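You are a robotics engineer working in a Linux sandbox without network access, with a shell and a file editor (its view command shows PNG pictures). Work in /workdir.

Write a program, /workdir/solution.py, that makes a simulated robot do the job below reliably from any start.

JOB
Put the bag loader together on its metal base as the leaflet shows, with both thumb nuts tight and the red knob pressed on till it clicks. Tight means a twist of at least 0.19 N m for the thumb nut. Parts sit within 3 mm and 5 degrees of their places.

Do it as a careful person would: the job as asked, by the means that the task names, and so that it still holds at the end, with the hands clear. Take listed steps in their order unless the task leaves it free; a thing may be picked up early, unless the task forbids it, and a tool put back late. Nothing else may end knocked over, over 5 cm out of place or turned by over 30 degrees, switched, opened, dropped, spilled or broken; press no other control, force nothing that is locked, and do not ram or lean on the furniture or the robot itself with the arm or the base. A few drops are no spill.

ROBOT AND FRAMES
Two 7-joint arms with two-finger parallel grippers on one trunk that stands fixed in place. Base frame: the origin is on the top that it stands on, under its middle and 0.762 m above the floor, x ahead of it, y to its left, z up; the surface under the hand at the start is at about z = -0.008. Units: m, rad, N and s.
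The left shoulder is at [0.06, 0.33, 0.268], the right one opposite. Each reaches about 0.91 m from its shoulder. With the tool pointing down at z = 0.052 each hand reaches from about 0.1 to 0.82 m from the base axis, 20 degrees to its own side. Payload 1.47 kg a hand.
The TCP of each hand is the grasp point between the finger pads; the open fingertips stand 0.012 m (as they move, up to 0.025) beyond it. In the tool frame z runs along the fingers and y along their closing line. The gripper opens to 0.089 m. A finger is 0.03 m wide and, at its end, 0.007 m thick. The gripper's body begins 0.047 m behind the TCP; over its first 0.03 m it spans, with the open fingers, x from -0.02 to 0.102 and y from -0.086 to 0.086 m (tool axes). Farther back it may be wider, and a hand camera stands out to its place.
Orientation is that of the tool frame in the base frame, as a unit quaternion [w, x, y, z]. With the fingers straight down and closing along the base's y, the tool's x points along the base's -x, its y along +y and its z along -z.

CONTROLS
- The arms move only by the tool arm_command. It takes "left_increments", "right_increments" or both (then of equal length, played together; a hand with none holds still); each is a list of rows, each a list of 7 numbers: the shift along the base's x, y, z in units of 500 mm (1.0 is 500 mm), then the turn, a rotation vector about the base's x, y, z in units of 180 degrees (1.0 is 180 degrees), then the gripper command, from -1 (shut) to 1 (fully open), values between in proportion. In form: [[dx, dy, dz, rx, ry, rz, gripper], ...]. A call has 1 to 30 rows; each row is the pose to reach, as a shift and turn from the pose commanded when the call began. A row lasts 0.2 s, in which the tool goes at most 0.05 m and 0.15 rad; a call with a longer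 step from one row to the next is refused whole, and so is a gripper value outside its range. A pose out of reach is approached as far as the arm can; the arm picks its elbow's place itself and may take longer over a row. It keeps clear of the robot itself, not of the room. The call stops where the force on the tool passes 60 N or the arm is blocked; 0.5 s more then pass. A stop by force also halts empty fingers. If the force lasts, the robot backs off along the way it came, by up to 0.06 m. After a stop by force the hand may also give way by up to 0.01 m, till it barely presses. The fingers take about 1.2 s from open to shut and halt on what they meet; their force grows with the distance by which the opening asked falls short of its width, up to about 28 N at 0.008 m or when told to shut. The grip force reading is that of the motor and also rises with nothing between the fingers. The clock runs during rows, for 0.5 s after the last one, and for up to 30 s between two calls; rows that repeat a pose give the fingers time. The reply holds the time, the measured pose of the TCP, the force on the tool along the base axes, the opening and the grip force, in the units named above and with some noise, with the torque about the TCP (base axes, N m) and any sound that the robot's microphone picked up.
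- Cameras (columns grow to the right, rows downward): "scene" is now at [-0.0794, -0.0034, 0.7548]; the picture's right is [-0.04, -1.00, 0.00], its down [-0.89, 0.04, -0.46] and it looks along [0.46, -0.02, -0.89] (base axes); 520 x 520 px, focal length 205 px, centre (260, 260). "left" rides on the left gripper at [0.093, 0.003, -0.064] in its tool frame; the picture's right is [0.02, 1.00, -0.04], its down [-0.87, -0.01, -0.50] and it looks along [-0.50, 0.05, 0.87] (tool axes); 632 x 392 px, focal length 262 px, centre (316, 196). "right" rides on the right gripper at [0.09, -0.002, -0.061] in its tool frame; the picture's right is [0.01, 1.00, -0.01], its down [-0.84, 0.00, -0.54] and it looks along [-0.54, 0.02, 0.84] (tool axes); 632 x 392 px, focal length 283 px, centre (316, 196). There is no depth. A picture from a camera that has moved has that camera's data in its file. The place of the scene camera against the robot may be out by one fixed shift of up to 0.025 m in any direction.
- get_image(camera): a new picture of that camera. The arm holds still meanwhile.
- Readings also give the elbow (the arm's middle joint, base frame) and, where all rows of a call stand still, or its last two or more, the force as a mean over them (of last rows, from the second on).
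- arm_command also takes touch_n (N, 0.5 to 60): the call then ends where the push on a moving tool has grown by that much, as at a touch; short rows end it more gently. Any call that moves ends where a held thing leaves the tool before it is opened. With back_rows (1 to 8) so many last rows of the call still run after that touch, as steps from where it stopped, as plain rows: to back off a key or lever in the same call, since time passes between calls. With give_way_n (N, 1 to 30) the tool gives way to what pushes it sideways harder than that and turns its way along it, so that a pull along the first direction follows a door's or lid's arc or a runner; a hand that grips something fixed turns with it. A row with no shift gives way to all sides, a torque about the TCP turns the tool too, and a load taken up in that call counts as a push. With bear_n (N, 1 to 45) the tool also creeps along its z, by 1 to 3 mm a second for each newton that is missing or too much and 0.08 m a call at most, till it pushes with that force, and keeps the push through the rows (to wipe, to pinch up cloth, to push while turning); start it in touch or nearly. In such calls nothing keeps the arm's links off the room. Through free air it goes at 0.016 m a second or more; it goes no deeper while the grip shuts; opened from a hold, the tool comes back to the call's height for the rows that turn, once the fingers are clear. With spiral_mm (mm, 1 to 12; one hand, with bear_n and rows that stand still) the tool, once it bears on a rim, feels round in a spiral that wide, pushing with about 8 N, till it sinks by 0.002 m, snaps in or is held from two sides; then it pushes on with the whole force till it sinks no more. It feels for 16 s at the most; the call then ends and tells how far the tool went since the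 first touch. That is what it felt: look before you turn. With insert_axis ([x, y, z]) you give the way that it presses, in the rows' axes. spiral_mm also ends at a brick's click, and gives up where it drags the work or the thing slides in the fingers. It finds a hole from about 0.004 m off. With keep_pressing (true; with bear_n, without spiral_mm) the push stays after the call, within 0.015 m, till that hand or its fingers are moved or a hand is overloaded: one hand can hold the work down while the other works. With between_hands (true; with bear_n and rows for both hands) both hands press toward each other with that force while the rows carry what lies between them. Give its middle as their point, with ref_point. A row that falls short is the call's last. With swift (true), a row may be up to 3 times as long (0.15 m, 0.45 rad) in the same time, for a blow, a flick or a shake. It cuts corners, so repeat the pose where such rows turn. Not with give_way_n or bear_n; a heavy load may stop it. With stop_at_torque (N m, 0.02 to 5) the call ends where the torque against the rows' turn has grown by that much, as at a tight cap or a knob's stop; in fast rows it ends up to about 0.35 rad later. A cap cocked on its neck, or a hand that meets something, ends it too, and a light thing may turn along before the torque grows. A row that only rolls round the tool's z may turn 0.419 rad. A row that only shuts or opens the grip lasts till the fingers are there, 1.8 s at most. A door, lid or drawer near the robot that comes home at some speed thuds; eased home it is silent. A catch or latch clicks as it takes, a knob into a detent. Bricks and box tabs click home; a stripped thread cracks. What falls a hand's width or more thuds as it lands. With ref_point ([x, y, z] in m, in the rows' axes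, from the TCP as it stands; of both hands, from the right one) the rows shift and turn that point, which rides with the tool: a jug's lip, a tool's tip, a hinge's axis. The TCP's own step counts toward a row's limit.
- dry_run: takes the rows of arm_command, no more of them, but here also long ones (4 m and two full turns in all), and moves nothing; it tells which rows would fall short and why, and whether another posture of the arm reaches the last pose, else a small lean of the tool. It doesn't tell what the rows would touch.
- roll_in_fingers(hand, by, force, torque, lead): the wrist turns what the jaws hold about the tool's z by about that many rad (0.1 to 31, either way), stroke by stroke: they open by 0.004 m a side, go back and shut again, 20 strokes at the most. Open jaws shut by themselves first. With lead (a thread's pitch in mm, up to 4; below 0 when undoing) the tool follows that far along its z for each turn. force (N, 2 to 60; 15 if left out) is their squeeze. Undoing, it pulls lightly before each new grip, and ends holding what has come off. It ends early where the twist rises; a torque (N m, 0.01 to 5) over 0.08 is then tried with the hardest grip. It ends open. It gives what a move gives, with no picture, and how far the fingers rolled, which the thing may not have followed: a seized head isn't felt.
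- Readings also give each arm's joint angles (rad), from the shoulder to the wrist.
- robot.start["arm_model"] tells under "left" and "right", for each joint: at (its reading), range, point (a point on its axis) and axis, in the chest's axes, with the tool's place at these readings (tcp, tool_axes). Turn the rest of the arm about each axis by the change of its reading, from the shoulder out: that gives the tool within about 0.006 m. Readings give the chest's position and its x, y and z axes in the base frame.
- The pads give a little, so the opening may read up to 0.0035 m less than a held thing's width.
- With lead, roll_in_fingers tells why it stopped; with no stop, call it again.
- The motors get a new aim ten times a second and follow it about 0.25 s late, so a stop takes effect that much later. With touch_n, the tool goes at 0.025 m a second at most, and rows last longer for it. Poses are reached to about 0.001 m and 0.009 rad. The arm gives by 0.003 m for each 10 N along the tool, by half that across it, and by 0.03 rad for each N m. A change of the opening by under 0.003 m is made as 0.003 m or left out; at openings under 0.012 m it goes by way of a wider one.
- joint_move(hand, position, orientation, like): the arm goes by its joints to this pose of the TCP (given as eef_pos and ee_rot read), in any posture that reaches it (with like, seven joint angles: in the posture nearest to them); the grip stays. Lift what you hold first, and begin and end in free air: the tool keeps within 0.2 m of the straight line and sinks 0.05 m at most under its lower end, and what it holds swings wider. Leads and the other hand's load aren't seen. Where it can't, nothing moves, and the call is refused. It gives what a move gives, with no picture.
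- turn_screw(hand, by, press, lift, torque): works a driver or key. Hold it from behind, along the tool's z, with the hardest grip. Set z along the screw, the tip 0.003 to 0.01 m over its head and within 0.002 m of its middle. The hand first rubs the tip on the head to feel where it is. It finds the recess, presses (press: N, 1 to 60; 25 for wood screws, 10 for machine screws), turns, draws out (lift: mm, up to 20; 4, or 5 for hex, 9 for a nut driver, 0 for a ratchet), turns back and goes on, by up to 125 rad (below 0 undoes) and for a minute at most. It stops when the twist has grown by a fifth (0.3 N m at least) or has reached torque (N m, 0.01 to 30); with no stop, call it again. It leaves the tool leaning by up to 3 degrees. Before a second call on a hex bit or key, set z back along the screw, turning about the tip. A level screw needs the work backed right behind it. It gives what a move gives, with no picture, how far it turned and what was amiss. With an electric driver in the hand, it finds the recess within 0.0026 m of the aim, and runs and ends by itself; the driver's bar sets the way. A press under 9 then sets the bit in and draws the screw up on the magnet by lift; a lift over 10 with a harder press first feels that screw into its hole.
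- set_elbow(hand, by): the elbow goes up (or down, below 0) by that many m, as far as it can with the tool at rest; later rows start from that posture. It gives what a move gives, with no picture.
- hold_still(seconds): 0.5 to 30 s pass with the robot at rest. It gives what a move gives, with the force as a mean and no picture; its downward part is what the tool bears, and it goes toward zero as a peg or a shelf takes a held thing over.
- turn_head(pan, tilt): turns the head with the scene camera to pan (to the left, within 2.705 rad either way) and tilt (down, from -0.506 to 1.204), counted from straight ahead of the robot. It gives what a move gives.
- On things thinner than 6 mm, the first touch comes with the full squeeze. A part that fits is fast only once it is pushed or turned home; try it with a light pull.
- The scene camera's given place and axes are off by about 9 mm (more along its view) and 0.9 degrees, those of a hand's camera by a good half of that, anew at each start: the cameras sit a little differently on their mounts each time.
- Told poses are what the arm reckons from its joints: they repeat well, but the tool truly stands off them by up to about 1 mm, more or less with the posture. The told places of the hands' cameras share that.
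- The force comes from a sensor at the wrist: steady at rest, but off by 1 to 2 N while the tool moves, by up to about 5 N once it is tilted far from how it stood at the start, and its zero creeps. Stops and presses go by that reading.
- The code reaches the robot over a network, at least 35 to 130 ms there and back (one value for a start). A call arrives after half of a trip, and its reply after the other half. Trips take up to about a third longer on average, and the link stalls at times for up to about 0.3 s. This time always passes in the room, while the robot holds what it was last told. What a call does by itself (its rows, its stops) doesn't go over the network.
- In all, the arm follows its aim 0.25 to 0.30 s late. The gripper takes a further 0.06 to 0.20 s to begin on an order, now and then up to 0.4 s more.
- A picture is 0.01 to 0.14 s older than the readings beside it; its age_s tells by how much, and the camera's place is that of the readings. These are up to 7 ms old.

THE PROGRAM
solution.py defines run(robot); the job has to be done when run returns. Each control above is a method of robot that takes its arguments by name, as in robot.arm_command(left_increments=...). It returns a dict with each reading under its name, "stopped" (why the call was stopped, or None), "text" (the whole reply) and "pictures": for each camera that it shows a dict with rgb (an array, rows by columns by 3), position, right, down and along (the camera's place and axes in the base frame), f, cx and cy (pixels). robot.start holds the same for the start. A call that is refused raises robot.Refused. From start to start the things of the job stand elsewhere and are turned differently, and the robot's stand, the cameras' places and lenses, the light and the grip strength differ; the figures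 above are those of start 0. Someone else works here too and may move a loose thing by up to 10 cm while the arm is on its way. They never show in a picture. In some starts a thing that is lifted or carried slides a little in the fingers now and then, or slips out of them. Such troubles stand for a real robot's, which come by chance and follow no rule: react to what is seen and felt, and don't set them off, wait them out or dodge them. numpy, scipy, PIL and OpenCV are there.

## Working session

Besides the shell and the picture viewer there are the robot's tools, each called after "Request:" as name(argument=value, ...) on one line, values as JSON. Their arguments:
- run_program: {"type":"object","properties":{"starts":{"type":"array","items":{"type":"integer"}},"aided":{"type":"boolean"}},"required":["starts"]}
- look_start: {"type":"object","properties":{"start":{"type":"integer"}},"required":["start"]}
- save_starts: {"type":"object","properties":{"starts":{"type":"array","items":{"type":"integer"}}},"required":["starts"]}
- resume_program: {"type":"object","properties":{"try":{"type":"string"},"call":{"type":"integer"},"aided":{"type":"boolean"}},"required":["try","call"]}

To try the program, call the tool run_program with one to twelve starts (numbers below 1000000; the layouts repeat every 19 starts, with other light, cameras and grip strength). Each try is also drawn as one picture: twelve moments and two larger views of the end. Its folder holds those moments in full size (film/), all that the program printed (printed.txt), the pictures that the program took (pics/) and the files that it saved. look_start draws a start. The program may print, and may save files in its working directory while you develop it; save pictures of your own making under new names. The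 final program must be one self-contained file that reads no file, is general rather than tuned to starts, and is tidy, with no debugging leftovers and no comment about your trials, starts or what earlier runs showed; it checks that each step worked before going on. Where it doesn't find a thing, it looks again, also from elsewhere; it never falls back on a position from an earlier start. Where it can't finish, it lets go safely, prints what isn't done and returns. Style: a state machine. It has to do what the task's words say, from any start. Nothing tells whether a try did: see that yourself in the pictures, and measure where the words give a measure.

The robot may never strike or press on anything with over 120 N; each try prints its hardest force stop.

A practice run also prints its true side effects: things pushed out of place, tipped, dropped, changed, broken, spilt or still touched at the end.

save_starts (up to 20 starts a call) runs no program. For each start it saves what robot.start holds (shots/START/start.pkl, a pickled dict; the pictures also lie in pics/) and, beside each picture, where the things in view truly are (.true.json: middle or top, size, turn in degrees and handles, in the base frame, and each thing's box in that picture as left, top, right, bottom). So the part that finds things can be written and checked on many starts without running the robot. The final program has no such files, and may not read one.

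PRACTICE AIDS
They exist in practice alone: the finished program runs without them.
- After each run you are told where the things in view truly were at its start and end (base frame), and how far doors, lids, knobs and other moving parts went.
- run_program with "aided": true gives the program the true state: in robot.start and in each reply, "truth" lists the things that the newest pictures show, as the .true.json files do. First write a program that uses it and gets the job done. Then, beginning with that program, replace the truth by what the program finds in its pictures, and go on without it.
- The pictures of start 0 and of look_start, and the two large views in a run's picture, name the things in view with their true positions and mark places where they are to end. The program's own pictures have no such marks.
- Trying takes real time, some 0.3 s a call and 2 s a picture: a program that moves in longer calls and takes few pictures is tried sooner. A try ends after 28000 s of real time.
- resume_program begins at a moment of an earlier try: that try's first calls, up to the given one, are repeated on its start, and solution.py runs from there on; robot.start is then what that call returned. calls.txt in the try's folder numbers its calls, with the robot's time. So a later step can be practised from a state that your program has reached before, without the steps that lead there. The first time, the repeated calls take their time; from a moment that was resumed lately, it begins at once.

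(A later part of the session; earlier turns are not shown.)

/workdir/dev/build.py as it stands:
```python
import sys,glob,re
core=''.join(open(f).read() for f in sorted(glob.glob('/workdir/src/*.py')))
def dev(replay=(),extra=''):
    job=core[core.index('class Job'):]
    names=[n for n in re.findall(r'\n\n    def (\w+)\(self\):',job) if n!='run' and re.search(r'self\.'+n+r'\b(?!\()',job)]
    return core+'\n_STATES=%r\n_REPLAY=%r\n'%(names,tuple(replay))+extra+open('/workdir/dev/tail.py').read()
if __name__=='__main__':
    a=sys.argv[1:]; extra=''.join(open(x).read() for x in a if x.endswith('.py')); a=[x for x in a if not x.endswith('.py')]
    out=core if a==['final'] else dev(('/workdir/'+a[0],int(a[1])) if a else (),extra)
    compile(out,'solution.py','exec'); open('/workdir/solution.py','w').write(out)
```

```bash
cd /workdir && python3 dev/sum.py 035; python3 dev/build.py final; python3 dev/lint.py solution.py; wc solution.py; cat src/a_geom.py src/c_fit.py
```

```text
035_start71 n715 cpu261  0FCSCSSSSSiipcHRcHRDiiiGVipcnk 1ipcnk 2ipcnk 3ipcnk 4ipcnkWk 5ipcnkWk 6ipcnk 7iipcnkPk 8END | 155:left hand missed nose plate; JUDGE 1 1 1 1 1 1 1 2
 1768 11033 88906 solution.py
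"""Puts the bag loader together on its metal base.

The leaflet's order is: nose plate, both guide rails, bridge bar, both thumb nuts, pusher block, red knob.
Things are found by fitting the kit's drawing to the edges in the pictures of the hands' cameras, which are
first measured against the base. Each part is lined up by sight, lowered by feel and checked by sight; the nuts
are turned till they hold the torque, and the knob is pressed till it clicks. Job is the state machine.
"""
import collections
import copy
import functools
import heapq
import itertools

import cv2
import numpy as np
from scipy.spatial import ConvexHull
from scipy.spatial.transform import Rotation

MM = 0.001
DEG = np.pi / 180
UP = np.array([0.0, 0.0, 1.0])


# ---------------------------------------------------------------- frames

def frame(rot=None, pos=(0, 0, 0)):
    """The 4 x 4 pose with this rotation matrix and position."""
    pose = np.eye(4)
    if rot is not None:
        pose[:3, :3] = rot
    pose[:3, 3] = pos
    return pose


def shift(x=0.0, y=0.0, z=0.0):
    return frame(pos=(x, y, z))


def turn(x=0.0, y=0.0, z=0.0):
    return frame(cv2.Rodrigues(np.array([x, y, z], float))[0])


def nudge(six):
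    """The pose made of a shift and a rotation vector."""
    pose = turn(*six[3:6])
    pose[:3, 3] = six[:3]
    return pose


def nudged(pose, six):
    """The pose shifted along, and turned about, the outer frame's axes at its own origin."""
    return frame(turn(*six[3:6])[:3, :3] @ pose[:3, :3], pose[:3, 3] + six[:3])


def apply(pose, points):
    return np.asarray(points) @ pose[:3, :3].T + pose[:3, 3]


def inverse(pose):
    return np.linalg.inv(pose)


def rotvec(pose):
    return Rotation.from_matrix(pose[:3, :3]).as_rotvec()


def yaw_of(pose):
    return np.arctan2(pose[1, 0], pose[0, 0])


def tilt_of(pose):
    return np.arccos(np.clip(pose[2, 2], -1, 1))


def wrap(angle):
    return (angle + np.pi) % (2 * np.pi) - np.pi


def norm(vectors):
    return np.linalg.norm(vectors, axis=-1)


def apart(pose, other):
    """The level distance between two poses."""
    return norm(pose[:2, 3] - other[:2, 3])


def is_near(pose, other, distance, angle):
    error = inverse(pose) @ other
    return norm(error[:3, 3]) < distance and norm(rotvec(error)) < angle


def unit(vectors):
    return vectors / np.maximum(norm(vectors), 1e-12)[..., None]


# ---------------------------------------------------------------- shapes

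def box(xs, ys, zs):
    return np.array(list(itertools.product(xs, ys, zs)), float)


def ring(radius, z, x=0.0, y=0.0, sides=24):
    angles = np.arange(sides) * 2 * np.pi / sides
    return np.c_[x + radius * np.cos(angles), y + radius * np.sin(angles), np.full(sides, z)]


def lathe(profile, x=0.0, y=0.0, sides=24):
    return np.vstack([ring(radius, z, x, y, sides) for radius, z in profile])


def rim(radius, z, x=0.0, sides=12):
    """The edges round a hole in the upper face (z over 0) or the lower one."""
    corners = ring(radius, z, x, sides=sides)
    normal = np.sign(z) * UP
    return [(a, b, normal, normal) for a, b in zip(corners, np.roll(corners, 1, axis=0))]


class Shape:
    """A rigid body made of convex pieces, with sample points along its edges.

    pieces are clouds of corners; lines are further edges (start, end, normals of both faces);
    bevel is the radius to which the edges are rounded.
    """

    def __init__(self, pieces, lines=(), colour=None, bevel=0.0, spacing=2 * MM):
        self.pieces = [np.asarray(piece) for piece in pieces]
        self.colour = colour
        self.bevel = bevel
        self.planes = []
        edges = [(*line, True) for line in lines]
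        for corners in self.pieces:
            hull = ConvexHull(corners)
            self.planes.append(np.unique(hull.equations.round(6), axis=0))
            for i, neighbours in enumerate(hull.neighbors):
                for k, j in enumerate(neighbours):
                    first, second = hull.equations[i, :3], hull.equations[j, :3]
                    if j > i and first @ second < 0.9999:
                        a, b = corners[np.delete(hull.simplices[i], k)]
                        edges.append((a, b, first, second, first @ second < 0.8))
        samples = []
        for a, b, first, second, sharp in edges:
            count = max(1, round(norm(b - a) / spacing))
            samples += [(a + (b - a) * (k + 0.5) / count, unit(b - a), first, second, sharp)
                        for k in range(count)]
        self.points, self.tangents, self.first, self.second, self.sharp = map(np.array, zip(*samples))

    def hides(self, eye, points):
        """Which of the points (own frame) are hidden from the eye by this body."""
        hidden = np.zeros(len(points), bool)
        rays = eye - points
        for planes in self.planes:
            outside = points @ planes[:, :3].T + planes[:, 3] + 0.05 * MM
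            rate = rays @ planes[:, :3].T
            cut = -outside / np.where(abs(rate) < 1e-12, 1e-12, rate)
            enter = np.where(rate < 0, cut, 0).max(axis=1).clip(0)
            leave = np.where(rate >= 0, cut, 1).min(axis=1).clip(None, 1)
            hidden |= enter < leave
        return hidden

    def distance(self, points):
        """A lower bound on each point's distance from the body; below zero inside it."""
        return np.min([(points @ p[:, :3].T + p[:, 3]).max(axis=1) for p in self.planes], axis=0)

    def extent(self, pose):
        """The heights of the body's lowest and highest points in this pose."""
        heights = apply(pose, np.vstack(self.pieces))[:, 2]
        return heights.min(), heights.max()


def clearance(shape, pose, others):
    """About how far the shape in this pose stays from the others, a list of (shape, pose)."""
    gaps = [1.0]
    for other, place in others:
        to_other = inverse(place) @ pose
        gaps += [other.distance(apply(to_other, shape.points)).min(),
                 shape.distance(apply(inverse(to_other), other.points[::3])).min()]
    return min(gaps)


# ---------------------------------------------------------------- pictures

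class Camera:
    """A hand's camera: its told place on the tool, and the measured error of that place."""

    def __init__(self):
        self.mounts = []
        self.mount = np.eye(4)
        self.error = np.zeros(6)

    def note_mount(self, mount):
        self.mounts.append(mount)
        stack = np.array(self.mounts)
        self.mount = frame(Rotation.from_matrix(stack[:, :3, :3]).mean().as_matrix(),
                           np.median(stack[:, :3, 3], axis=0))


class View:
    """A picture, with where its camera and the tool stood."""

    HUES = {"red": (-2, 23), "yellow": (42, 22), "blue": (219, 24)}

    def __init__(self, picture, camera=None, opening=FULL_OPENING):
        self.rgb = cv2.GaussianBlur(np.asarray(picture["rgb"], np.float32), (0, 0), 0.6)
        self.focal = picture["f"]
        self.centre = np.array([picture["cx"], picture["cy"]]) - 0.5
        axes = np.array([picture["right"], picture["down"], picture["along"]]).T
        self.told = frame(Rotation.from_matrix(axes).as_matrix(), picture["position"])
        self.camera = camera
        self.opening = opening
        self.paints = {}

    @property
    def pose(self):
        return self.told @ nudge(self.camera.error) if self.camera else self.told

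    @property
    def tool(self):
        return self.told @ inverse(self.camera.mount)

    def fingers(self):
        """The hand's own fingers as a list of (shape, pose)."""
        return [(finger_cover(round(self.opening / MM)), self.tool)] if self.camera else []

    def pixels(self, points):
        """Pixels of points given in the camera's frame."""
        return points[..., :2] / np.maximum(points[..., 2:], 1e-3) * self.focal + self.centre

    def within(self, pixels, border=3):
        rows, columns = self.rgb.shape[:2]
        return ((pixels > border) & (pixels < (columns - 1 - border, rows - 1 - border))).all(axis=-1)

    def paint(self, colour):
        """For each pixel, from 0 to 1, how surely it has this saturated colour."""
        if colour not in self.paints:
            few = self.rgb[::4, ::4].reshape(-1, 3) + 1
            grey = few[(few.min(axis=1) > 0.7 * few.max(axis=1)) & (few.min(axis=1) > 40)]
            cast = unit(grey.sum(axis=0) + 1) * 3 ** 0.5
            hue, saturation, value = cv2.split(cv2.cvtColor(self.rgb / np.float32(cast), cv2.COLOR_RGB2HSV))
            middle, width = self.HUES[colour]
            off = abs((hue - middle + 180) % 360 - 180)
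            self.paints[colour] = (((width - off) / 5).clip(0, 1) * ((saturation - 0.3) / 0.15).clip(0, 1)
                                   * ((saturation * value - 10) / 15).clip(0, 1))
        return self.paints[colour]


def sample(image, pixels, method=cv2.INTER_LINEAR):
    return cv2.remap(image, pixels.astype(np.float32), None, method, borderMode=cv2.BORDER_REPLICATE)


# ---------------------------------------------------------------- fitting shapes to edges

SIDES, HOLES, CREASES = 6, 6, 7


def visible_edges(view, shape, to_camera, cover=()):
    """The shape's edge points that the view shows, with their pixels, outward normals and groups.

    The outline is grouped by the side that it faces; the rims of holes and the creases are groups too.
    Where a coloured shape stands out against itself, that counts as a crease.
    """
    eye = inverse(to_camera)[:3, 3]
    sight = unit(eye - shape.points)
    first, second = (sight * shape.first).sum(axis=1), (sight * shape.second).sum(axis=1)
    outline = (first > 0) != (second > 0)
    hole = (shape.first == shape.second).all(axis=1)
    crease = shape.sharp & (np.minimum(first, second) > 0.15) & (hole | (shape.bevel == 0))
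    chosen = np.flatnonzero(outline | crease)
    chosen = chosen[view.within(view.pixels(apply(to_camera, shape.points[chosen])))]
    chosen = chosen[~shape.hides(eye, (shape.points + 2 * MM * hole[:, None] * shape.first)[chosen])]
    for other, pose in cover:
        to_other = inverse(pose) @ view.pose @ to_camera
        chosen = chosen[~other.hides(apply(to_other, eye), apply(to_other, shape.points[chosen]))]
    corner = (shape.first + shape.second)[chosen]
    outward = unit(np.cross(shape.tangents[chosen], sight[chosen]))
    outward *= np.where((outward * corner).sum(axis=1) < 0, -1, 1)[:, None]
    square = abs((shape.first * shape.second).sum(axis=1))[chosen, None] < 0.01
    points = shape.points[chosen] + shape.bevel * square * (outward - corner)
    pixels, ahead, aside = (view.pixels(apply(to_camera, points + 0.1 * MM * step))
                            for step in (0, shape.tangents[chosen], outward))
    normals = unit(ahead - pixels)[:, ::-1] * (1, -1)
    normals *= np.where((normals * (aside - pixels)).sum(axis=1) < 0, -1, 1)[:, None]
    sides = np.round(np.arctan2(*normals.T) * SIDES / (2 * np.pi)).astype(int) % SIDES
    if shape.colour in View.HUES and len(shape.pieces) > 1:
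        outline[chosen] &= ~shape.hides(eye, points + MM * outward - 30 * MM * sight[chosen])
    return points, pixels, normals, np.select([outline[chosen], hole[chosen]], [sides, HOLES], CREASES)


def nearest_edges(view, colour, pixels, normals, outline, reach):
    """For each edge point, the offset (px) of the best picture edge along its normal, and its weight."""
    steps = np.arange(-round(2 * reach) - 4, round(2 * reach) + 5) / 2
    line = pixels[:, None] + normals[:, None] * steps[:, None]
    along = normals[:, None, ::-1] * (1, -1)
    profile = sum(sample(view.rgb, line + k * along, cv2.INTER_CUBIC) for k in (-1.5, -0.5, 0.5, 1.5)) / 4
    slope = norm(profile[:, 4:-2] - profile[:, 2:-4])
    before, peak, after = slope[:, :-2], slope[:, 1:-1], slope[:, 2:]
    faint = 1.5 + profile[:, 4:-4].mean(axis=2) / 30
    steps = steps[4:-4]
    if colour in View.HUES:
        paint = sample(view.paint(colour), line)
        apt = 0.1 + 0.9 * (1.5 * (paint[:, :-8] - paint[:, 8:])).clip(0, 1)
    else:
        brighter = (profile[:, 2:-6] - profile[:, 6:-2]).sum(axis=2) > 0
        apt = np.where(brighter == (colour == "white"), 1.0, 0.5)
    apt = np.where(outline[:, None], apt, 1.0)
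    merit = ((peak > before) & (peak >= after)) * apt * peak / (peak + 3 * faint)
    merit *= np.exp(-(steps / reach) ** 2)
    best = np.arange(len(pixels)), merit.argmax(axis=1)
    before, peak, after = before[best], peak[best], after[best]
    offsets = steps[best[1]] + 0.25 * ((after - before) / np.maximum(2 * peak - before - after, 1e-6)).clip(-2, 2)
    weights = (merit[best] > 0) * peak ** 2 / (peak ** 2 + faint[best] ** 2)
    return offsets, weights * np.minimum(1, 0.3 + 1.4 * apt[best])


def support(evidence):
    """How well the tracks' edge points lie on picture edges, from 0 to 1. A short side counts like a long one."""
    total, weight = 0.2, 1.0
    for agreement, groups in evidence:
        shares = ([1] * SIDES + [2, 0.5]) / (np.bincount(groups, minlength=CREASES + 1) + 3)
        total, weight = total + agreement @ shares[groups], weight + shares[groups].sum()
    return total / weight


def fit_edges(tracks, spread, reach, start=None):
    """Finds the unknowns with which the shapes' edges meet the pictures' edges, from up to reach px off.

    A track is (view, shape, place, cover): place(unknowns) takes the shape into the camera's frame,
    and cover lists what may hide it. spread is how far from zero each unknown is expected.
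    Gives the unknowns and each track's evidence: how well each edge point agrees, and its group.
    """
    spread = np.asarray(spread, float)
    unknowns = np.zeros(len(spread)) if start is None else np.array(start, float)
    probes = 1e-6 * np.eye(len(spread))
    involved = [[k for k, probe in enumerate(probes) if (place(unknowns + probe) != place(unknowns)).any()]
                for _, _, place, _ in tracks]
    for reach in [*np.geomspace(reach, 1.5, 2 + int(2.5 * np.log(reach / 1.5))), 1.5]:
        blocks, groups = [], []
        for (view, shape, place, cover), columns in zip(tracks, involved):
            points, pixels, normals, group = visible_edges(view, shape, place(unknowns), cover)
            block = np.zeros((len(points), len(spread) + 2))
            if len(points):
                block[:, -2], block[:, -1] = nearest_edges(view, shape.colour, pixels, normals, group < SIDES, reach)
            for k in columns:
                moved = view.pixels(apply(place(unknowns + probes[k]), points))
                block[:, k] = ((moved - pixels) * normals).sum(axis=1) * 1e6
            blocks.append(block)
            groups.append(group)
        stack = np.vstack(blocks)
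        jacobian, offsets, weights = stack[:, :-2], stack[:, -2], stack[:, -1]
        step = np.zeros(len(spread))
        for slack in max(0.3, 0.2 * reach) * np.array([2.5, 1.5, 1, 1, 1]):
            trust = weights / (slack ** 2 + (jacobian @ step - offsets) ** 2) / 6
            step = np.linalg.solve((jacobian.T * trust) @ jacobian + np.diag(spread ** -2),
                                   jacobian.T @ (trust * offsets) - unknowns / spread ** 2)
        unknowns = unknowns + step
    agreements = [block[:, -1] * np.exp(-(block[:, :-2] @ step - block[:, -2]) ** 2) for block in blocks]
    return unknowns, list(zip(agreements, groups))


def fit_pose(views, shape, pose, spread, error, cover=(), axes=np.eye(4), riders=()):
    """Refines a pose that may be off by error (m). Gives the pose and its mean support in the views.

    spread is how far it is expected to shift along (mm) and to turn about (degrees) each of the axes.
    cover and riders are lists of (shape, pose): what may hide the shape, and what moves with it.
    """
    pivot, bodies = frame(axes[:3, :3], pose[:3, 3]), [(shape, pose), *riders]

    def track(view, body):
        start, rest = inverse(view.pose) @ pivot, inverse(pivot) @ body[1]
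        others = [other for other in bodies if other is not body]
        return view, body[0], lambda six: start @ nudge(six) @ rest, [*cover, *others, *view.fingers()]

    tracks = [track(view, body) for view in views for body in bodies]
    reach = max(2, *(error * view.focal / max(0.06, norm(view.pose[:3, 3] - pose[:3, 3])) for view in views))
    six, evidence = fit_edges(tracks, np.multiply(spread, [MM] * 3 + [DEG] * 3), reach)
    return pivot @ nudge(six) @ inverse(pivot) @ pose, support(evidence)
```

```bash
cd /workdir && awk '/^1[2-9][0-9] |^2[0-3][0-9] /{p=1} /^24[0-9] /{exit} p' runs/035_start71/log.txt | cut -c1-210 | grep -v "joint_move\|dry . ok" | head -110
```

```text
120 t436  r n2 d[0. 0. 0.]  p [460.1 -82.2 138.4] F [0.1, 0.0, -0.2] w88.5 g0 q7 -0.6 
121 img right
   see plate q0.68 [337.2 -60.6  23.7] yaw -92.8 tilt 57.2; q0.42 [505.4 -77.2  67.9] yaw 89.3 tilt 10.4
   see nut q0.85 [ 379.6 -199.5    7.2] yaw 1.3 tilt 0.0
== choose 0 cpu 80
== inspect 0 cpu 88
124 t457  r n2 d[0.  0.  5.8]  p [459.9 -82.4 144.3] F [-0.3, 0.3, 0.1] w88.5 g0 q7 -0.7 
127 t462  r n2 d[0. 0. 0.]  p [287.6 -44.9 145.4] F [0.3, 0.3, 0.5] w88.5 g0 q7 1.3 
128 img right
130 t465  r n2 d[ 0.  0. -0.]  p [288.  -45.3 144.8] F [0.0, 0.0, 0.6] w88.5 g0 q7 0.2 
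131 img right
   fit plate q0.82 [338.3 -60.   23.5] yaw -92.9 tilt 58.2 d [ 1.05  0.57 -0.18 -0.02  0.94 -0.1 ]
   see bar q0.86 [ 267.2 -193.    10.9] yaw 6.1 tilt 0.1
   see nut q0.79 [ 380.2 -200.     7.1] yaw -1.5 tilt 0.0; q0.56 [ 303.2 -188.6    7.3] yaw -0.3 tilt 0.0
== choose 0 cpu 99
== pick 0 cpu 107
133 t486  r n2 d[0. 0. 0.]  p [288.  -45.3 144.7] F [-0.1, 0.1, 0.9] w15.1 g0 q7 0.2 
135 t489  r n2 d[  0.    0.  -23.3]  p [276.5 -73.9 122. ] F [0.0, 0.1, 0.5] w15.1 g0 q7 0.1 
136 t493  r n17 d[ 23.7  -1.2 -38.2] {'touch_n': 8} p [299.8 -75.2  83.9] F [-0.1, 0.1, 0.6] w15.1 g0 q7 0.3 
137 img right
   fit plate q0.69 [338.9 -59.9  23.6] yaw -93.0 tilt 58.2 d [ 0.61  0.06  0.03  0.    0.   -0.07]
   fit plate q0.82 [338.2 -60.   24.4] yaw -93.0 tilt 58.2 d [-0.04  0.03  0.82  0.03  0.07 -0.04]
138 t496  r n11 d[ 15.8  -0.8 -24.6] {'touch_n': 8} p [315.7 -75.7  58.6] F [0.2, 0.1, 0.5] w15.1 g0 q7 0.6 
139 t498  r n2 d[0. 0. 0.]  p [316.  -75.6  58.7] F [1.4, 0.4, 0.7] w3.6 g25 q7 0.6 
140 t499  r n4 d[8. 0. 2.] {'touch_n': 6} p [323.6 -75.8  60.5] F [-0.1, 0.0, 0.3] w3.6 g26 q7 0.6 
141 t501  r n4 d[0.  0.  6.7] {'touch_n': 6} p [323.5 -75.8  68.2] F [0.1, -0.3, 0.4] w3.6 g26 q7 0.5 
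== carry 0 cpu 107
== hand_over 0 cpu 107
143 t503  r n4 d[ 0.   0.  63.3]  p [323.6 -75.8 131.6] F [0.1, -0.1, -0.1] w3.6 g26 q7 -0.0 
148 t512  r n2 d[0. 0. 0.]  p [366.6 -28.8 198.4] F [-0.2, 0.1, -0.6] w3.6 g26 q7 2.8 
149 t513  l n2 d[0. 0. 0.]  p [300.3 419.5 260.1] F [0.3, -0.7, 0.0] w76.7 g0 q7 -0.9 
153 t521  l n2 d[0. 0. 0.]  p [326.2  69.9 240.9] F [0.3, -0.3, -0.3] w76.7 g0 q7 2.9 
154 t527  l n28 d[  0.1 -56.6 -56.6] {'touch_n': 8} p [326.3  13.6 184. ] F [0.1, -0.4, -0.1] w76.7 g0 q7 2.8 
155 t530  l n2 d[0. 0. 0.]  p [327.6  14.1 186.4] F [0.3, 0.0, 1.1] w0.0 g23 q7 2.8 stopped in row 1 (left hand): the held thing left the tool; the commanded pose is now the measured one
>> Trouble: the left hand missed the nose plate
== recover 0 cpu 107
156 t532  l n2 d[0. 0. 0.]  p [327.4  13.4 185.5] F [-0.1, -0.9, -0.2] w88.5 g0 q7 2.8 
157 t533  l n3 d[-0.2 28.4 28.2]  p [327.   42.6 214.3] F [0.2, -0.8, -0.1] w88.5 g0 q7 2.9 
162 t542  l n2 d[0. 0. 0.]  p [299.8 419.6 259.9] F [0.5, -0.9, 0.1] w88.5 g0 q7 -0.9 
163 t543  r n2 d[0. 0. 0.]  p [366.4 -29.2 197. ] F [-0.1, 0.4, -0.9] w3.6 g26 q7 2.8 
164 t544  r n2 d[0. 0. 0.] {'touch_n': 10} p [366.4 -29.2 197. ] F [-0.2, 0.3, -0.8] w3.6 g26 q7 2.8 
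== carry 0 cpu 107
== hand_over 0 cpu 107
166 t546  r n2 d[0. 0. 0.]  p [366.4 -29.2 197. ] F [-0.2, 0.2, -0.8] w3.6 g26 q7 2.8 
167 t548  l n2 d[0. 0. 0.]  p [299.8 419.6 259.8] F [0.6, -1.1, 0.0] w76.4 g0 q7 -0.9 
171 t556  l n2 d[0. 0. 0.]  p [326.1  69.7 240.9] F [0.0, -0.9, -0.1] w76.4 g0 q7 2.9 
172 t562  l n28 d[  0.1 -56.6 -56.6] {'touch_n': 8} p [326.1  13.6 184.7] F [0.1, -0.5, -0.1] w76.4 g0 q7 2.8 
173 t564  l n2 d[0. 0. 0.]  p [326.8  13.2 185.7] F [-0.1, 0.6, 3.2] w0.0 g22 q7 2.8 
>> Trouble: the left hand missed the nose plate
== recover 0 cpu 108
174 t566  l n2 d[0. 0. 0.]  p [326.3  13.3 183.6] F [0.1, -0.7, -0.1] w88.8 g0 q7 2.8 
175 t568  l n3 d[-0.  28.3 28.3]  p [326.7  42.3 212.3] F [0.2, -0.8, -0.1] w88.8 g0 q7 2.9 
180 t576  l n2 d[0. 0. 0.]  p [300.3 419.5 260.3] F [0.2, -0.9, -0.1] w88.8 g0 q7 -0.9 
181 t578  r n2 d[0. 0. 0.]  p [366.5 -29.1 197. ] F [0.0, 0.2, -0.6] w3.6 g26 q7 2.8 
182 t579  r n2 d[0. 0. 0.] {'touch_n': 10} p [366.5 -29.1 197. ] F [0.1, 0.3, -0.6] w3.6 g25 q7 2.8 
== set_down 0 cpu 108
187 t586  r n5 d[  0.    0.  -75.2]  p [ 360.7 -301.7   60.9] F [0.3, 0.5, -0.4] w3.6 g25 q7 1.8 
188 t589  r n13 d[  0.   0. -34.] {'touch_n': 4} p [ 360.7 -302.3   27.7] F [-0.3, -0.5, 1.3] w4.5 g26 q7 1.7 
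189 t590  r n2 d[0. 0. 0.]  p [ 361.1 -301.6   28.4] F [0.4, 1.0, 3.8] w12.3 g0 q7 1.7 
191 t592  r n3 d[ -9.2 -15.6   8.4]  p [ 351.6 -317.2   35.8] F [0.4, 0.2, -0.1] w12.9 g0 q7 1.7 
== choose 0 cpu 109
194 dry r right hand would fall short: row 6, 7, 8, 9 (row 6: the arm would meet the robot's body; short by 0.006 m and 3.002 rad; another posture of the arm reaches the last pose)
== inspect 0 cpu 109
196 t597  r n2 d[0. 0. 0.]  p [ 352.1 -317.6  156.6] F [0.1, 0.3, 0.2] w88.8 g0 q7 2.2 
197 dry r right hand would fall short: row 6, 7, 8, 9, 10 (row 6: the arm would meet the robot's body; short by 0.003 m and 2.042 rad; another posture of the arm reaches the last pose)
198 dry r right hand would fall short: row 7, 8, 9, 10 (row 7: joint 7 at its end (1 is at the shoulder); short by 0.0 m and 2.199 rad; another posture of the arm reaches the last pose)
199 dry r right hand would fall short: row 5, 6, 7, 8, 9 (row 5: the arm would meet the robot's body; short by 0.004 m and 2.513 rad; another posture of the arm reaches the last pose)
200 dry r right hand would fall short: row 5, 6, 7, 8, 9 (row 5: joint 7 at its end (1 is at the shoulder); short by 0.003 m and 2.251 rad; another posture of the arm reaches the last pose)
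201 dry r right hand would fall short: row 5, 6, 7, 8, 9, 10 (row 5: the arm would meet the robot's body; short by 0.006 m and 2.513 rad; another posture of the arm reaches the last pose)
204 t605  r n2 d[0. 0. 0.]  p [ 354.3 -313.6  176.5] F [-0.4, 0.3, 0.5] w88.8 g0 q7 -2.5 
205 img right
207 t607  r n2 d[0. 0. 0.]  p [ 380.4 -270.9  156.7] F [-0.2, 0.0, 0.6] w88.8 g0 q7 -2.4 
208 img right
   see plate q0.74 [ 379.6 -252.    11.8] yaw -51.3 tilt 17.7
   see nut q0.81 [ 266.8 -344.3   -0.6] yaw -8.3 tilt 0.0; q0.60 [ 379.6 -198.9    7.4] yaw -0.8 tilt 0.0; q0.48 [ 303.8 -186.9    7.3] yaw -10.8 tilt 0.0
== choose 0 cpu 123
209 t626  r n3 d[ 0.  0. 40.]  p [ 380.2 -270.8  197. ] F [-0.3, 0.5, 0.8] w88.8 g0 q7 -2.4 
212 t631  r n2 d[0. 0. 0.]  p [ 300.1 -419.9  260. ] F [-0.2, 0.4, 0.4] w88.8 g0 q7 -0.9 
== inspect 0 cpu 128
221 t642  l n2 d[0. 0. 0.]  p [ 323.8 -229.5  132.6] F [0.4, -0.8, -0.2] w88.8 g0 q7 -0.6 
222 img left
224 t646  l n2 d[0. 0. 0.]  p [ 324.3 -229.7  132.5] F [0.3, -0.9, -0.1] w88.8 g0 q7 0.5 
225 img left
   see plate q0.63 [ 379.5 -252.8   10.9] yaw -51.6 tilt 17.0
   see bar q0.67 [ 265.9 -193.1   11. ] yaw 5.8 tilt 0.1
   see nut q0.72 [ 266.4 -344.3   -1.2] yaw -11.5 tilt 0.0; q0.50 [ 379.4 -199.1    6.9] yaw -2.9 tilt 0.0; q0.42 [ 302.9 -189.2    6.9] yaw -4.2 tilt 0.0
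   see knob q0.64 [ 259.1 -235.5   11.4] yaw 1.7 tilt 0.0
== choose 0 cpu 142
226 t666  l n3 d[-9.2 -7.9 38.1]  p [ 314.9 -236.9  170.8] F [0.6, -0.8, -0.3] w88.8 g0 q7 0.4 
233 t675  l n2 d[ 0. -0.  0.]  p [300.  420.4 260.2] F [0.1, -0.8, -0.4] w88.8 g0 q7 -0.9 
== inspect 0 cpu 146
238 t680  r n2 d[0. 0. 0.]  p [ 368.4 -283.5  132.3] F [0.1, 0.0, 0.2] w88.8 g0 q7 -0.3 
239 img right
```

Request:
run_program(starts=[100,101,102,103,104,105,106,107,108,109,110,111], aided=false)

```text
start 100: the program ran to its end; ended at 1188 s after 576 calls; force stops 0; side effects: none; picture: runs/036_start100/film.png
truly, at the start (base frame, m): nose plate middle [0.378, -0.075, 0.012], turned 85.0 degrees; guide rail middle [0.251, 0.138, 0.008], turned -178.0 degrees; guide rail middle [0.306, 0.064, 0.008], turned -21.0 degrees; bridge bar middle [0.223, -0.201, 0.01], turned 106.0 degrees; pusher block middle [0.379, -0.202, 0.014], turned 35.0 degrees; thumb nut middle [0.313, -0.251, 0.007], turned 124.0 degrees; thumb nut middle [0.213, -0.336, 0.0], turned 133.0 degrees; pusher knob middle [0.345, -0.32, 0.011], turned 1.0 degrees; bag loader leaflet middle [0.532, -0.089, 0.102], turned -94.0 degrees; bag loader kitting board middle [0.286, -0.072, 0.001], turned -94.0 degrees; loader base middle [0.257, -0.088, 0.029], turned -94.0 degrees
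truly, at the end (base frame, m): nose plate middle [0.259, -0.065, 0.028], turned -94.0 degrees; guide rail middle [0.22, -0.085, 0.034], turned 86.0 degrees; guide rail middle [0.293, -0.09, 0.034], turned 86.0 degrees; bridge bar middle [0.259, -0.056, 0.045], turned 87.0 degrees; pusher block middle [0.254, -0.114, 0.044], turned 86.0 degrees; thumb nut middle [0.295, -0.058, 0.055], turned 126.0 degrees; thumb nut middle [0.223, -0.053, 0.055], turned 89.0 degrees; pusher knob middle [0.254, -0.114, 0.06], turned 55.0 degrees; loader base middle [0.257, -0.088, 0.029], turned -94.0 degrees; bag loader kitting board middle [0.286, -0.072, 0.001], turned -94.0 degrees; bag loader leaflet middle [0.532, -0.089, 0.102], turned -94.0 degrees
Trouble: stopped (right hand): the held thing left the tool; the commanded pose is now the measured one
Trouble: the guide rail has moved
The bag loader is put together.

start 101: the program ran to its end; ended at 1027 s after 516 calls; force stops 0; side effects: none; picture: runs/036_start101/film.png
truly, at the start (base frame, m): nose plate middle [0.305, -0.008, 0.018], turned -110.0 degrees; guide rail middle [0.108, 0.087, 0.013], turned 93.0 degrees; guide rail middle [0.228, 0.172, 0.013], turned 154.0 degrees; bridge bar middle [0.138, -0.093, 0.016], turned -97.0 degrees; pusher block middle [0.288, -0.155, 0.02], turned -170.0 degrees; thumb nut middle [0.246, 0.115, 0.012], turned 49.0 degrees; thumb nut middle [0.213, -0.188, 0.012], turned 136.0 degrees; pusher knob middle [0.18, -0.22, 0.017], turned 165.0 degrees; bag loader leaflet middle [0.455, -0.033, 0.112], turned -103.0 degrees; bag loader kitting board middle [0.217, 0.014, 0.007], turned -103.0 degrees; loader base middle [0.187, 0.003, 0.035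], turned -103.0 degrees
truly, at the end (base frame, m): nose plate middle [0.192, 0.025, 0.033], turned -103.0 degrees; guide rail middle [0.221, -0.005, 0.039], turned 76.0 degrees; guide rail middle [0.153, 0.011, 0.039], turned 76.0 degrees; bridge bar middle [0.194, 0.034, 0.05], turned -104.0 degrees; pusher block middle [0.182, -0.021, 0.049], turned -104.0 degrees; thumb nut middle [0.228, 0.025, 0.061], turned -152.0 degrees; thumb nut middle [0.161, 0.042, 0.061], turned -66.0 degrees; pusher knob middle [0.182, -0.021, 0.065], turned -93.0 degrees
The bag loader is put together.

start 102: the program ran to its end; ended at 1187 s after 539 calls; force stops 0; side effects: none; picture: runs/036_start102/film.png
truly, at the start (base frame, m): nose plate middle [0.368, 0.012, 0.021], turned 72.0 degrees; guide rail middle [0.128, -0.058, 0.015], turned -170.0 degrees; guide rail middle [0.181, 0.159, 0.016], turned 148.0 degrees; bridge bar middle [0.219, -0.119, 0.019], turned -63.0 degrees; pusher block middle [0.342, -0.175, 0.023], turned -152.0 degrees; thumb nut middle [0.402, -0.17, 0.015], turned -123.0 degrees; thumb nut middle [0.204, -0.264, 0.008], turned 15.0 degrees; pusher knob middle [0.277, -0.167, 0.02], turned -62.0 degrees; bag loader leaflet middle [0.526, -0.02, 0.124], turned -87.0 degrees; loader base middle [0.245, -0.014, 0.039], turned -87.0 degrees; bag loader kitting board middle [0.271, 0.006, 0.009], turned -87.0 degrees
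truly, at the end (base frame, m): nose plate middle [0.243, 0.009, 0.038], turned -86.0 degrees; guide rail middle [0.209, -0.017, 0.044], turned 94.0 degrees; guide rail middle [0.28, -0.011, 0.044], turned 94.0 degrees; bridge bar middle [0.242, 0.017, 0.056], turned 94.0 degrees; pusher block middle [0.246, -0.039, 0.055], turned 94.0 degrees; thumb nut middle [0.278, 0.02, 0.068], turned -77.0 degrees; thumb nut middle [0.207, 0.016, 0.068], turned 39.0 degrees; pusher knob middle [0.246, -0.039, 0.072], turned -30.0 degrees
The bag loader is put together.

start 103: the program ran to its end; ended at 1214 s after 596 calls; force stops 0; side effects: none; picture: runs/036_start103/film.png
truly, at the start (base frame, m): nose plate middle [0.346, 0.023, 0.022], turned -89.0 degrees; guide rail middle [0.156, 0.241, 0.017], turned -112.0 degrees; guide rail middle [0.106, -0.066, 0.017], turned -93.0 degrees; bridge bar middle [0.196, -0.11, 0.02], turned -56.0 degrees; pusher block middle [0.357, -0.166, 0.024], turned -1.0 degrees; thumb nut middle [0.117, 0.094, 0.016], turned 123.0 degrees; thumb nut middle [0.26, -0.175, 0.016], turned -163.0 degrees; pusher knob middle [0.303, -0.082, 0.021], turned 124.0 degrees; bag loader leaflet middle [0.506, 0.049, 0.127], turned -93.0 degrees; bag loader kitting board middle [0.249, 0.026, 0.009], turned -92.0 degrees; loader base middle [0.219, 0.007, 0.042], turned -92.0 degrees
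truly, at the end (base frame, m): nose plate middle [0.22, 0.032, 0.04], turned -92.0 degrees; guide rail middle [0.182, 0.009, 0.047], turned 88.0 degrees; guide rail middle [0.256, 0.006, 0.047], turned -92.0 degrees; bridge bar middle [0.22, 0.041, 0.06], turned 88.0 degrees; pusher block middle [0.219, -0.019, 0.058], turned -92.0 degrees; thumb nut middle [0.184, 0.042, 0.071], turned 140.0 degrees; thumb nut middle [0.258, 0.039, 0.071], turned -162.0 degrees; pusher knob middle [0.219, -0.019, 0.077], turned 120.0 degrees
Trouble: stopped in row 3 (left hand): the held thing left the tool; the commanded pose is now the measured one
The bag loader is put together.

start 104: the program ran to its end; ended at 915 s after 513 calls; force stops 0; side effects: none; picture: runs/036_start104/film.png
truly, at the start (base frame, m): nose plate middle [0.458, -0.003, 0.019], turned 98.0 degrees; guide rail middle [0.347, 0.271, 0.014], turned 33.0 degrees; guide rail middle [0.218, 0.142, 0.014], turned 97.0 degrees; bridge bar middle [0.293, -0.148, 0.017], turned -90.0 degrees; pusher block middle [0.426, -0.139, 0.022], turned 147.0 degrees; thumb nut middle [0.463, -0.215, 0.013], turned -44.0 degrees; thumb nut middle [0.337, -0.233, 0.013], turned 49.0 degrees; pusher knob middle [0.488, -0.273, 0.018], turned 141.0 degrees; loader base middle [0.324, -0.028, 0.04], turned -90.0 degrees; bag loader kitting board middle [0.354, -0.008, 0.006], turned -90.0 degrees; bag loader leaflet middle [0.64, 0.017, 0.135], turned -92.0 degrees
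truly, at the end (base frame, m): nose plate middle [0.324, -0.002, 0.038], turned -90.0 degrees; guide rail middle [0.285, -0.028, 0.046], turned -90.0 degrees; guide rail middle [0.362, -0.027, 0.046], turned 90.0 degrees; bridge bar middle [0.324, 0.008, 0.06], turned -90.0 degrees; pusher block middle [0.325, -0.056, 0.058], turned 89.0 degrees; thumb nut middle [0.284, 0.008, 0.073], turned -52.0 degrees; thumb nut middle [0.363, 0.007, 0.073], turned 71.0 degrees; pusher knob middle [0.325, -0.056, 0.078], turned 112.0 degrees
The bag loader is put together.

start 105: the program ran to its end; ended at 1106 s after 600 calls; force stops 0; side effects: none; picture: runs/036_start105/film.png
truly, at the start (base frame, m): nose plate middle [0.462, 0.113, 0.016], turned -85.0 degrees; guide rail middle [0.244, 0.108, 0.01], turned 105.0 degrees; guide rail middle [0.253, 0.355, 0.01], turned -100.0 degrees; bridge bar middle [0.313, -0.04, 0.014], turned 116.0 degrees; pusher block middle [0.512, -0.044, 0.018], turned 14.0 degrees; thumb nut middle [0.432, -0.187, 0.0], turned 179.0 degrees; thumb nut middle [0.239, -0.209, 0.0], turned 46.0 degrees; pusher knob middle [0.394, -0.047, 0.015], turned 33.0 degrees; loader base middle [0.331, 0.076, 0.037], turned -85.0 degrees; bag loader kitting board middle [0.358, 0.098, 0.002], turned -85.0 degrees; bag loader leaflet middle [0.641, 0.11, 0.135], turned -84.0 degrees
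truly, at the end (base frame, m): nose plate middle [0.329, 0.1, 0.035], turned -85.0 degrees; guide rail middle [0.368, 0.081, 0.042], turned 96.0 degrees; guide rail middle [0.294, 0.073, 0.042], turned 96.0 degrees; bridge bar middle [0.328, 0.11, 0.056], turned -85.0 degrees; pusher block middle [0.332, 0.05, 0.055], turned 95.0 degrees; thumb nut middle [0.364, 0.113, 0.069], turned -159.0 degrees; thumb nut middle [0.29, 0.106, 0.069], turned 48.0 degrees; pusher knob middle [0.332, 0.05, 0.075], turned 72.0 degrees; bag loader kitting board middle [0.358, 0.098, 0.002], turned -85.0 degrees; loader base middle [0.331, 0.077, 0.037], turned -85.0 degrees
Trouble: the thumb nut has moved
The bag loader is put together.

start 106: the program ran to its end; ended at 1037 s after 535 calls; force stops 0; side effects: none; picture: runs/036_start106/film.png
truly, at the start (base frame, m): nose plate middle [0.408, 0.027, 0.014], turned 72.0 degrees; guide rail middle [0.398, 0.308, 0.009], turned -160.0 degrees; guide rail middle [0.202, 0.268, 0.008], turned 168.0 degrees; bridge bar middle [0.22, -0.066, 0.012], turned 89.0 degrees; pusher block middle [0.391, 0.218, 0.016], turned 117.0 degrees; thumb nut middle [0.079, -0.202, 0.0], turned 152.0 degrees; thumb nut middle [0.286, 0.16, 0.008], turned -74.0 degrees; pusher knob middle [0.305, -0.159, 0.013], turned 61.0 degrees; bag loader leaflet middle [0.587, 0.025, 0.117], turned -102.0 degrees; loader base middle [0.279, 0.041, 0.033], turned -105.0 degrees; bag loader kitting board middle [0.312, 0.053, 0.002], turned -105.0 degrees
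truly, at the end (base frame, m): nose plate middle [0.285, 0.064, 0.031], turned -105.0 degrees; guide rail middle [0.316, 0.031, 0.038], turned 75.0 degrees; guide rail middle [0.242, 0.051, 0.038], turned 75.0 degrees; bridge bar middle [0.288, 0.074, 0.05], turned 75.0 degrees; pusher block middle [0.272, 0.014, 0.049], turned 75.0 degrees; thumb nut middle [0.25, 0.084, 0.061], turned -6.0 degrees; thumb nut middle [0.325, 0.065, 0.061], turned -176.0 degrees; pusher knob middle [0.272, 0.014, 0.066], turned 75.0 degrees
The bag loader is put together.

start 107: the program ran to its end; ended at 988 s after 528 calls; force stops 0; side effects: none; picture: runs/036_start107/film.png
truly, at the start (base frame, m): nose plate middle [0.432, 0.054, 0.015], turned -72.0 degrees; guide rail middle [0.24, 0.183, 0.011], turned -77.0 degrees; guide rail middle [0.354, 0.292, 0.011], turned 145.0 degrees; bridge bar middle [0.261, -0.046, 0.014], turned -102.0 degrees; pusher block middle [0.323, -0.119, 0.017], turned -4.0 degrees; thumb nut middle [0.427, -0.177, 0.01], turned -49.0 degrees; thumb nut middle [0.196, -0.183, 0.003], turned -68.0 degrees; pusher knob middle [0.398, -0.136, 0.014], turned 127.0 degrees; bag loader leaflet middle [0.589, 0.047, 0.108], turned -99.0 degrees; bag loader kitting board middle [0.337, 0.066, 0.005], turned -99.0 degrees; loader base middle [0.308, 0.052, 0.032], turned -99.0 degrees
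truly, at the end (base frame, m): nose plate middle [0.312, 0.074, 0.03], turned -99.0 degrees; guide rail middle [0.343, 0.047, 0.036], turned -99.0 degrees; guide rail middle [0.274, 0.057, 0.036], turned 81.0 degrees; bridge bar middle [0.312, 0.083, 0.047], turned -99.0 degrees; pusher block middle [0.304, 0.028, 0.046], turned -99.0 degrees; thumb nut middle [0.278, 0.089, 0.057], turned 164.0 degrees; thumb nut middle [0.347, 0.078, 0.057], turned -70.0 degrees; pusher knob middle [0.304, 0.028, 0.061], turned 153.0 degrees; loader base middle [0.308, 0.052, 0.032], turned -99.0 degrees; bag loader kitting board middle [0.337, 0.066, 0.005], turned -99.0 degrees
The bag loader is put together.

start 108: the program ran to its end; ended at 1080 s after 559 calls; force stops 0; side effects: none; picture: runs/036_start108/film.png
truly, at the start (base frame, m): nose plate middle [0.368, -0.013, 0.011], turned 88.0 degrees; guide rail middle [0.338, 0.215, 0.007], turned 175.0 degrees; guide rail middle [0.217, 0.149, 0.007], turned 69.0 degrees; bridge bar middle [0.195, -0.106, 0.009], turned -133.0 degrees; pusher block middle [0.352, -0.132, 0.013], turned -68.0 degrees; thumb nut middle [0.33, -0.247, 0.006], turned -64.0 degrees; thumb nut middle [0.252, 0.106, 0.006], turned -144.0 degrees; pusher knob middle [0.259, -0.153, 0.01], turned 99.0 degrees; bag loader leaflet middle [0.504, -0.104, 0.098], turned -103.0 degrees; loader base middle [0.24, -0.005, 0.028], turned -102.0 degrees; bag loader kitting board middle [0.27, 0.007, 0.001], turned -102.0 degrees
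truly, at the end (base frame, m): nose plate middle [0.244, 0.017, 0.026], turned -102.0 degrees; guide rail middle [0.205, 0.002, 0.032], turned 78.0 degrees; guide rail middle [0.275, -0.012, 0.032], turned 78.0 degrees; bridge bar middle [0.247, 0.026, 0.042], turned -102.0 degrees; pusher block middle [0.235, -0.03, 0.041], turned 78.0 degrees; thumb nut middle [0.212, 0.033, 0.052], turned -38.0 degrees; thumb nut middle [0.281, 0.018, 0.052], turned -155.0 degrees; pusher knob middle [0.235, -0.03, 0.057], turned 93.0 degrees; bag loader leaflet middle [0.504, -0.104, 0.098], turned -103.0 degrees
The bag loader is put together.

start 109: the program ran to its end; ended at 1012 s after 505 calls; force stops 0; side effects: none; picture: runs/036_start109/film.png
truly, at the start (base frame, m): nose plate middle [0.409, -0.066, 0.013], turned -104.0 degrees; guide rail middle [0.189, 0.034, 0.009], turned -99.0 degrees; guide rail middle [0.356, 0.152, 0.009], turned -9.0 degrees; bridge bar middle [0.267, -0.193, 0.011], turned 96.0 degrees; pusher block middle [0.317, 0.057, 0.015], turned 92.0 degrees; thumb nut middle [0.268, -0.344, 0.0], turned -118.0 degrees; thumb nut middle [0.38, -0.2, 0.008], turned -136.0 degrees; pusher knob middle [0.26, -0.236, 0.012], turned -178.0 degrees; loader base middle [0.284, -0.083, 0.031], turned -91.0 degrees; bag loader kitting board middle [0.312, -0.065, 0.002], turned -91.0 degrees; bag loader leaflet middle [0.574, -0.057, 0.104], turned -91.0 degrees
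truly, at the end (base frame, m): nose plate middle [0.284, -0.06, 0.029], turned -91.0 degrees; guide rail middle [0.321, -0.083, 0.035], turned -91.0 degrees; guide rail middle [0.248, -0.082, 0.035], turned 89.0 degrees; bridge bar middle [0.285, -0.05, 0.046], turned 89.0 degrees; pusher block middle [0.284, -0.109, 0.045], turned 89.0 degrees; thumb nut middle [0.321, -0.051, 0.057], turned 34.0 degrees; thumb nut middle [0.248, -0.049, 0.057], turned 40.0 degrees; pusher knob middle [0.284, -0.109, 0.061], turned 179.0 degrees; loader base middle [0.284, -0.083, 0.031], turned -91.0 degrees; bag loader kitting board middle [0.312, -0.065, 0.002], turned -91.0 degrees
The bag loader is put together.

start 110: the program ran to its end; ended at 1035 s after 497 calls; force stops 0; side effects: none; picture: runs/036_start110/film.png
truly, at the start (base frame, m): nose plate middle [0.339, -0.003, 0.019], turned -78.0 degrees; guide rail middle [0.21, 0.249, 0.014], turned 157.0 degrees; guide rail middle [0.178, 0.078, 0.014], turned 6.0 degrees; bridge bar middle [0.182, -0.113, 0.017], turned 83.0 degrees; pusher block middle [0.285, -0.138, 0.022], turned -58.0 degrees; thumb nut middle [0.354, -0.208, 0.013], turned -133.0 degrees; thumb nut middle [0.356, -0.109, 0.013], turned -28.0 degrees; pusher knob middle [0.116, -0.033, 0.018], turned -99.0 degrees; bag loader leaflet middle [0.496, -0.017, 0.126], turned -93.0 degrees; bag loader kitting board middle [0.244, -0.003, 0.007], turned -93.0 degrees; loader base middle [0.215, -0.02, 0.039], turned -93.0 degrees
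truly, at the end (base frame, m): nose plate middle [0.215, 0.004, 0.037], turned -93.0 degrees; guide rail middle [0.178, -0.018, 0.044], turned -93.0 degrees; guide rail middle [0.251, -0.021, 0.044], turned 87.0 degrees; bridge bar middle [0.216, 0.013, 0.057], turned 87.0 degrees; pusher block middle [0.213, -0.046, 0.056], turned -93.0 degrees; thumb nut middle [0.179, 0.015, 0.07], turned 67.0 degrees; thumb nut middle [0.252, 0.011, 0.07], turned -166.0 degrees; pusher knob middle [0.213, -0.046, 0.075], turned -135.0 degrees
The bag loader is put together.

start 111: the program ran to its end; ended at 969 s after 500 calls; force stops 0; side effects: none; picture: runs/036_start111/film.png
truly, at the start (base frame, m): nose plate middle [0.423, -0.049, 0.012], turned 96.0 degrees; guide rail middle [0.251, 0.18, 0.008], turned 114.0 degrees; guide rail middle [0.182, 0.076, 0.006], turned -44.0 degrees; bridge bar middle [0.239, -0.169, 0.01], turned 107.0 degrees; pusher block middle [0.406, 0.119, 0.014], turned -16.0 degrees; thumb nut middle [0.336, -0.196, 0.007], turned 40.0 degrees; thumb nut middle [0.166, -0.105, 0.007], turned -106.0 degrees; pusher knob middle [0.16, -0.162, 0.011], turned -160.0 degrees; loader base middle [0.291, -0.051, 0.03], turned -101.0 degrees; bag loader leaflet middle [0.573, -0.087, 0.106], turned -101.0 degrees; bag loader kitting board middle [0.323, -0.037, 0.001], turned -101.0 degrees
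truly, at the end (base frame, m): nose plate middle [0.296, -0.026, 0.028], turned -101.0 degrees; guide rail middle [0.327, -0.057, 0.034], turned 79.0 degrees; guide rail middle [0.255, -0.042, 0.034], turned -101.0 degrees; bridge bar middle [0.298, -0.017, 0.046], turned 79.0 degrees; pusher block middle [0.286, -0.077, 0.045], turned 79.0 degrees; thumb nut middle [0.261, -0.01, 0.057], turned 29.0 degrees; thumb nut middle [0.334, -0.025, 0.057], turned -62.0 degrees; pusher knob middle [0.286, -0.077, 0.061], turned -113.0 degrees; loader base middle [0.291, -0.05, 0.03], turned -101.0 degrees
The bag loader is put together.
```

```bash
cd /workdir; cp solution.py old/solution_036.py; ls runs/036_start100 runs/036_start100/film; ls runs/036_start100/pics | tail -5; grep -n -i "roll\|snap\|click" runs/036_start100/calls.txt | cut -c1-330 | head -20; tail -3 runs/036_start100/calls.txt | cut -c1-300
```

```text
runs/036_start100:
calls.txt
film
film.png
pics
printed.txt
solution.py

runs/036_start100/film:
00_0s.png
01_29s.png
02_70s.png
03_126s.png
04_186s.png
05_259s.png
06_368s.png
07_515s.png
08_696s.png
09_859s.png
10_1055s.png
11_1188s.png
608_right.png
623_right.json
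623_right.png
627_right.json
627_right.png
345:345 549.8 s roll_in_fingers
349:349 584.7 s roll_in_fingers
353:353 619.8 s roll_in_fingers
357:357 655.0 s roll_in_fingers
361:361 696.3 s roll_in_fingers
424:424 855.2 s roll_in_fingers
428:428 890.7 s roll_in_fingers
432:432 925.7 s roll_in_fingers
436:436 960.1 s roll_in_fingers
440:440 1001.7 s roll_in_fingers
574 1185.2 s joint_move
575 1186.6 s joint_move
576 1187.7 s arm_command
```

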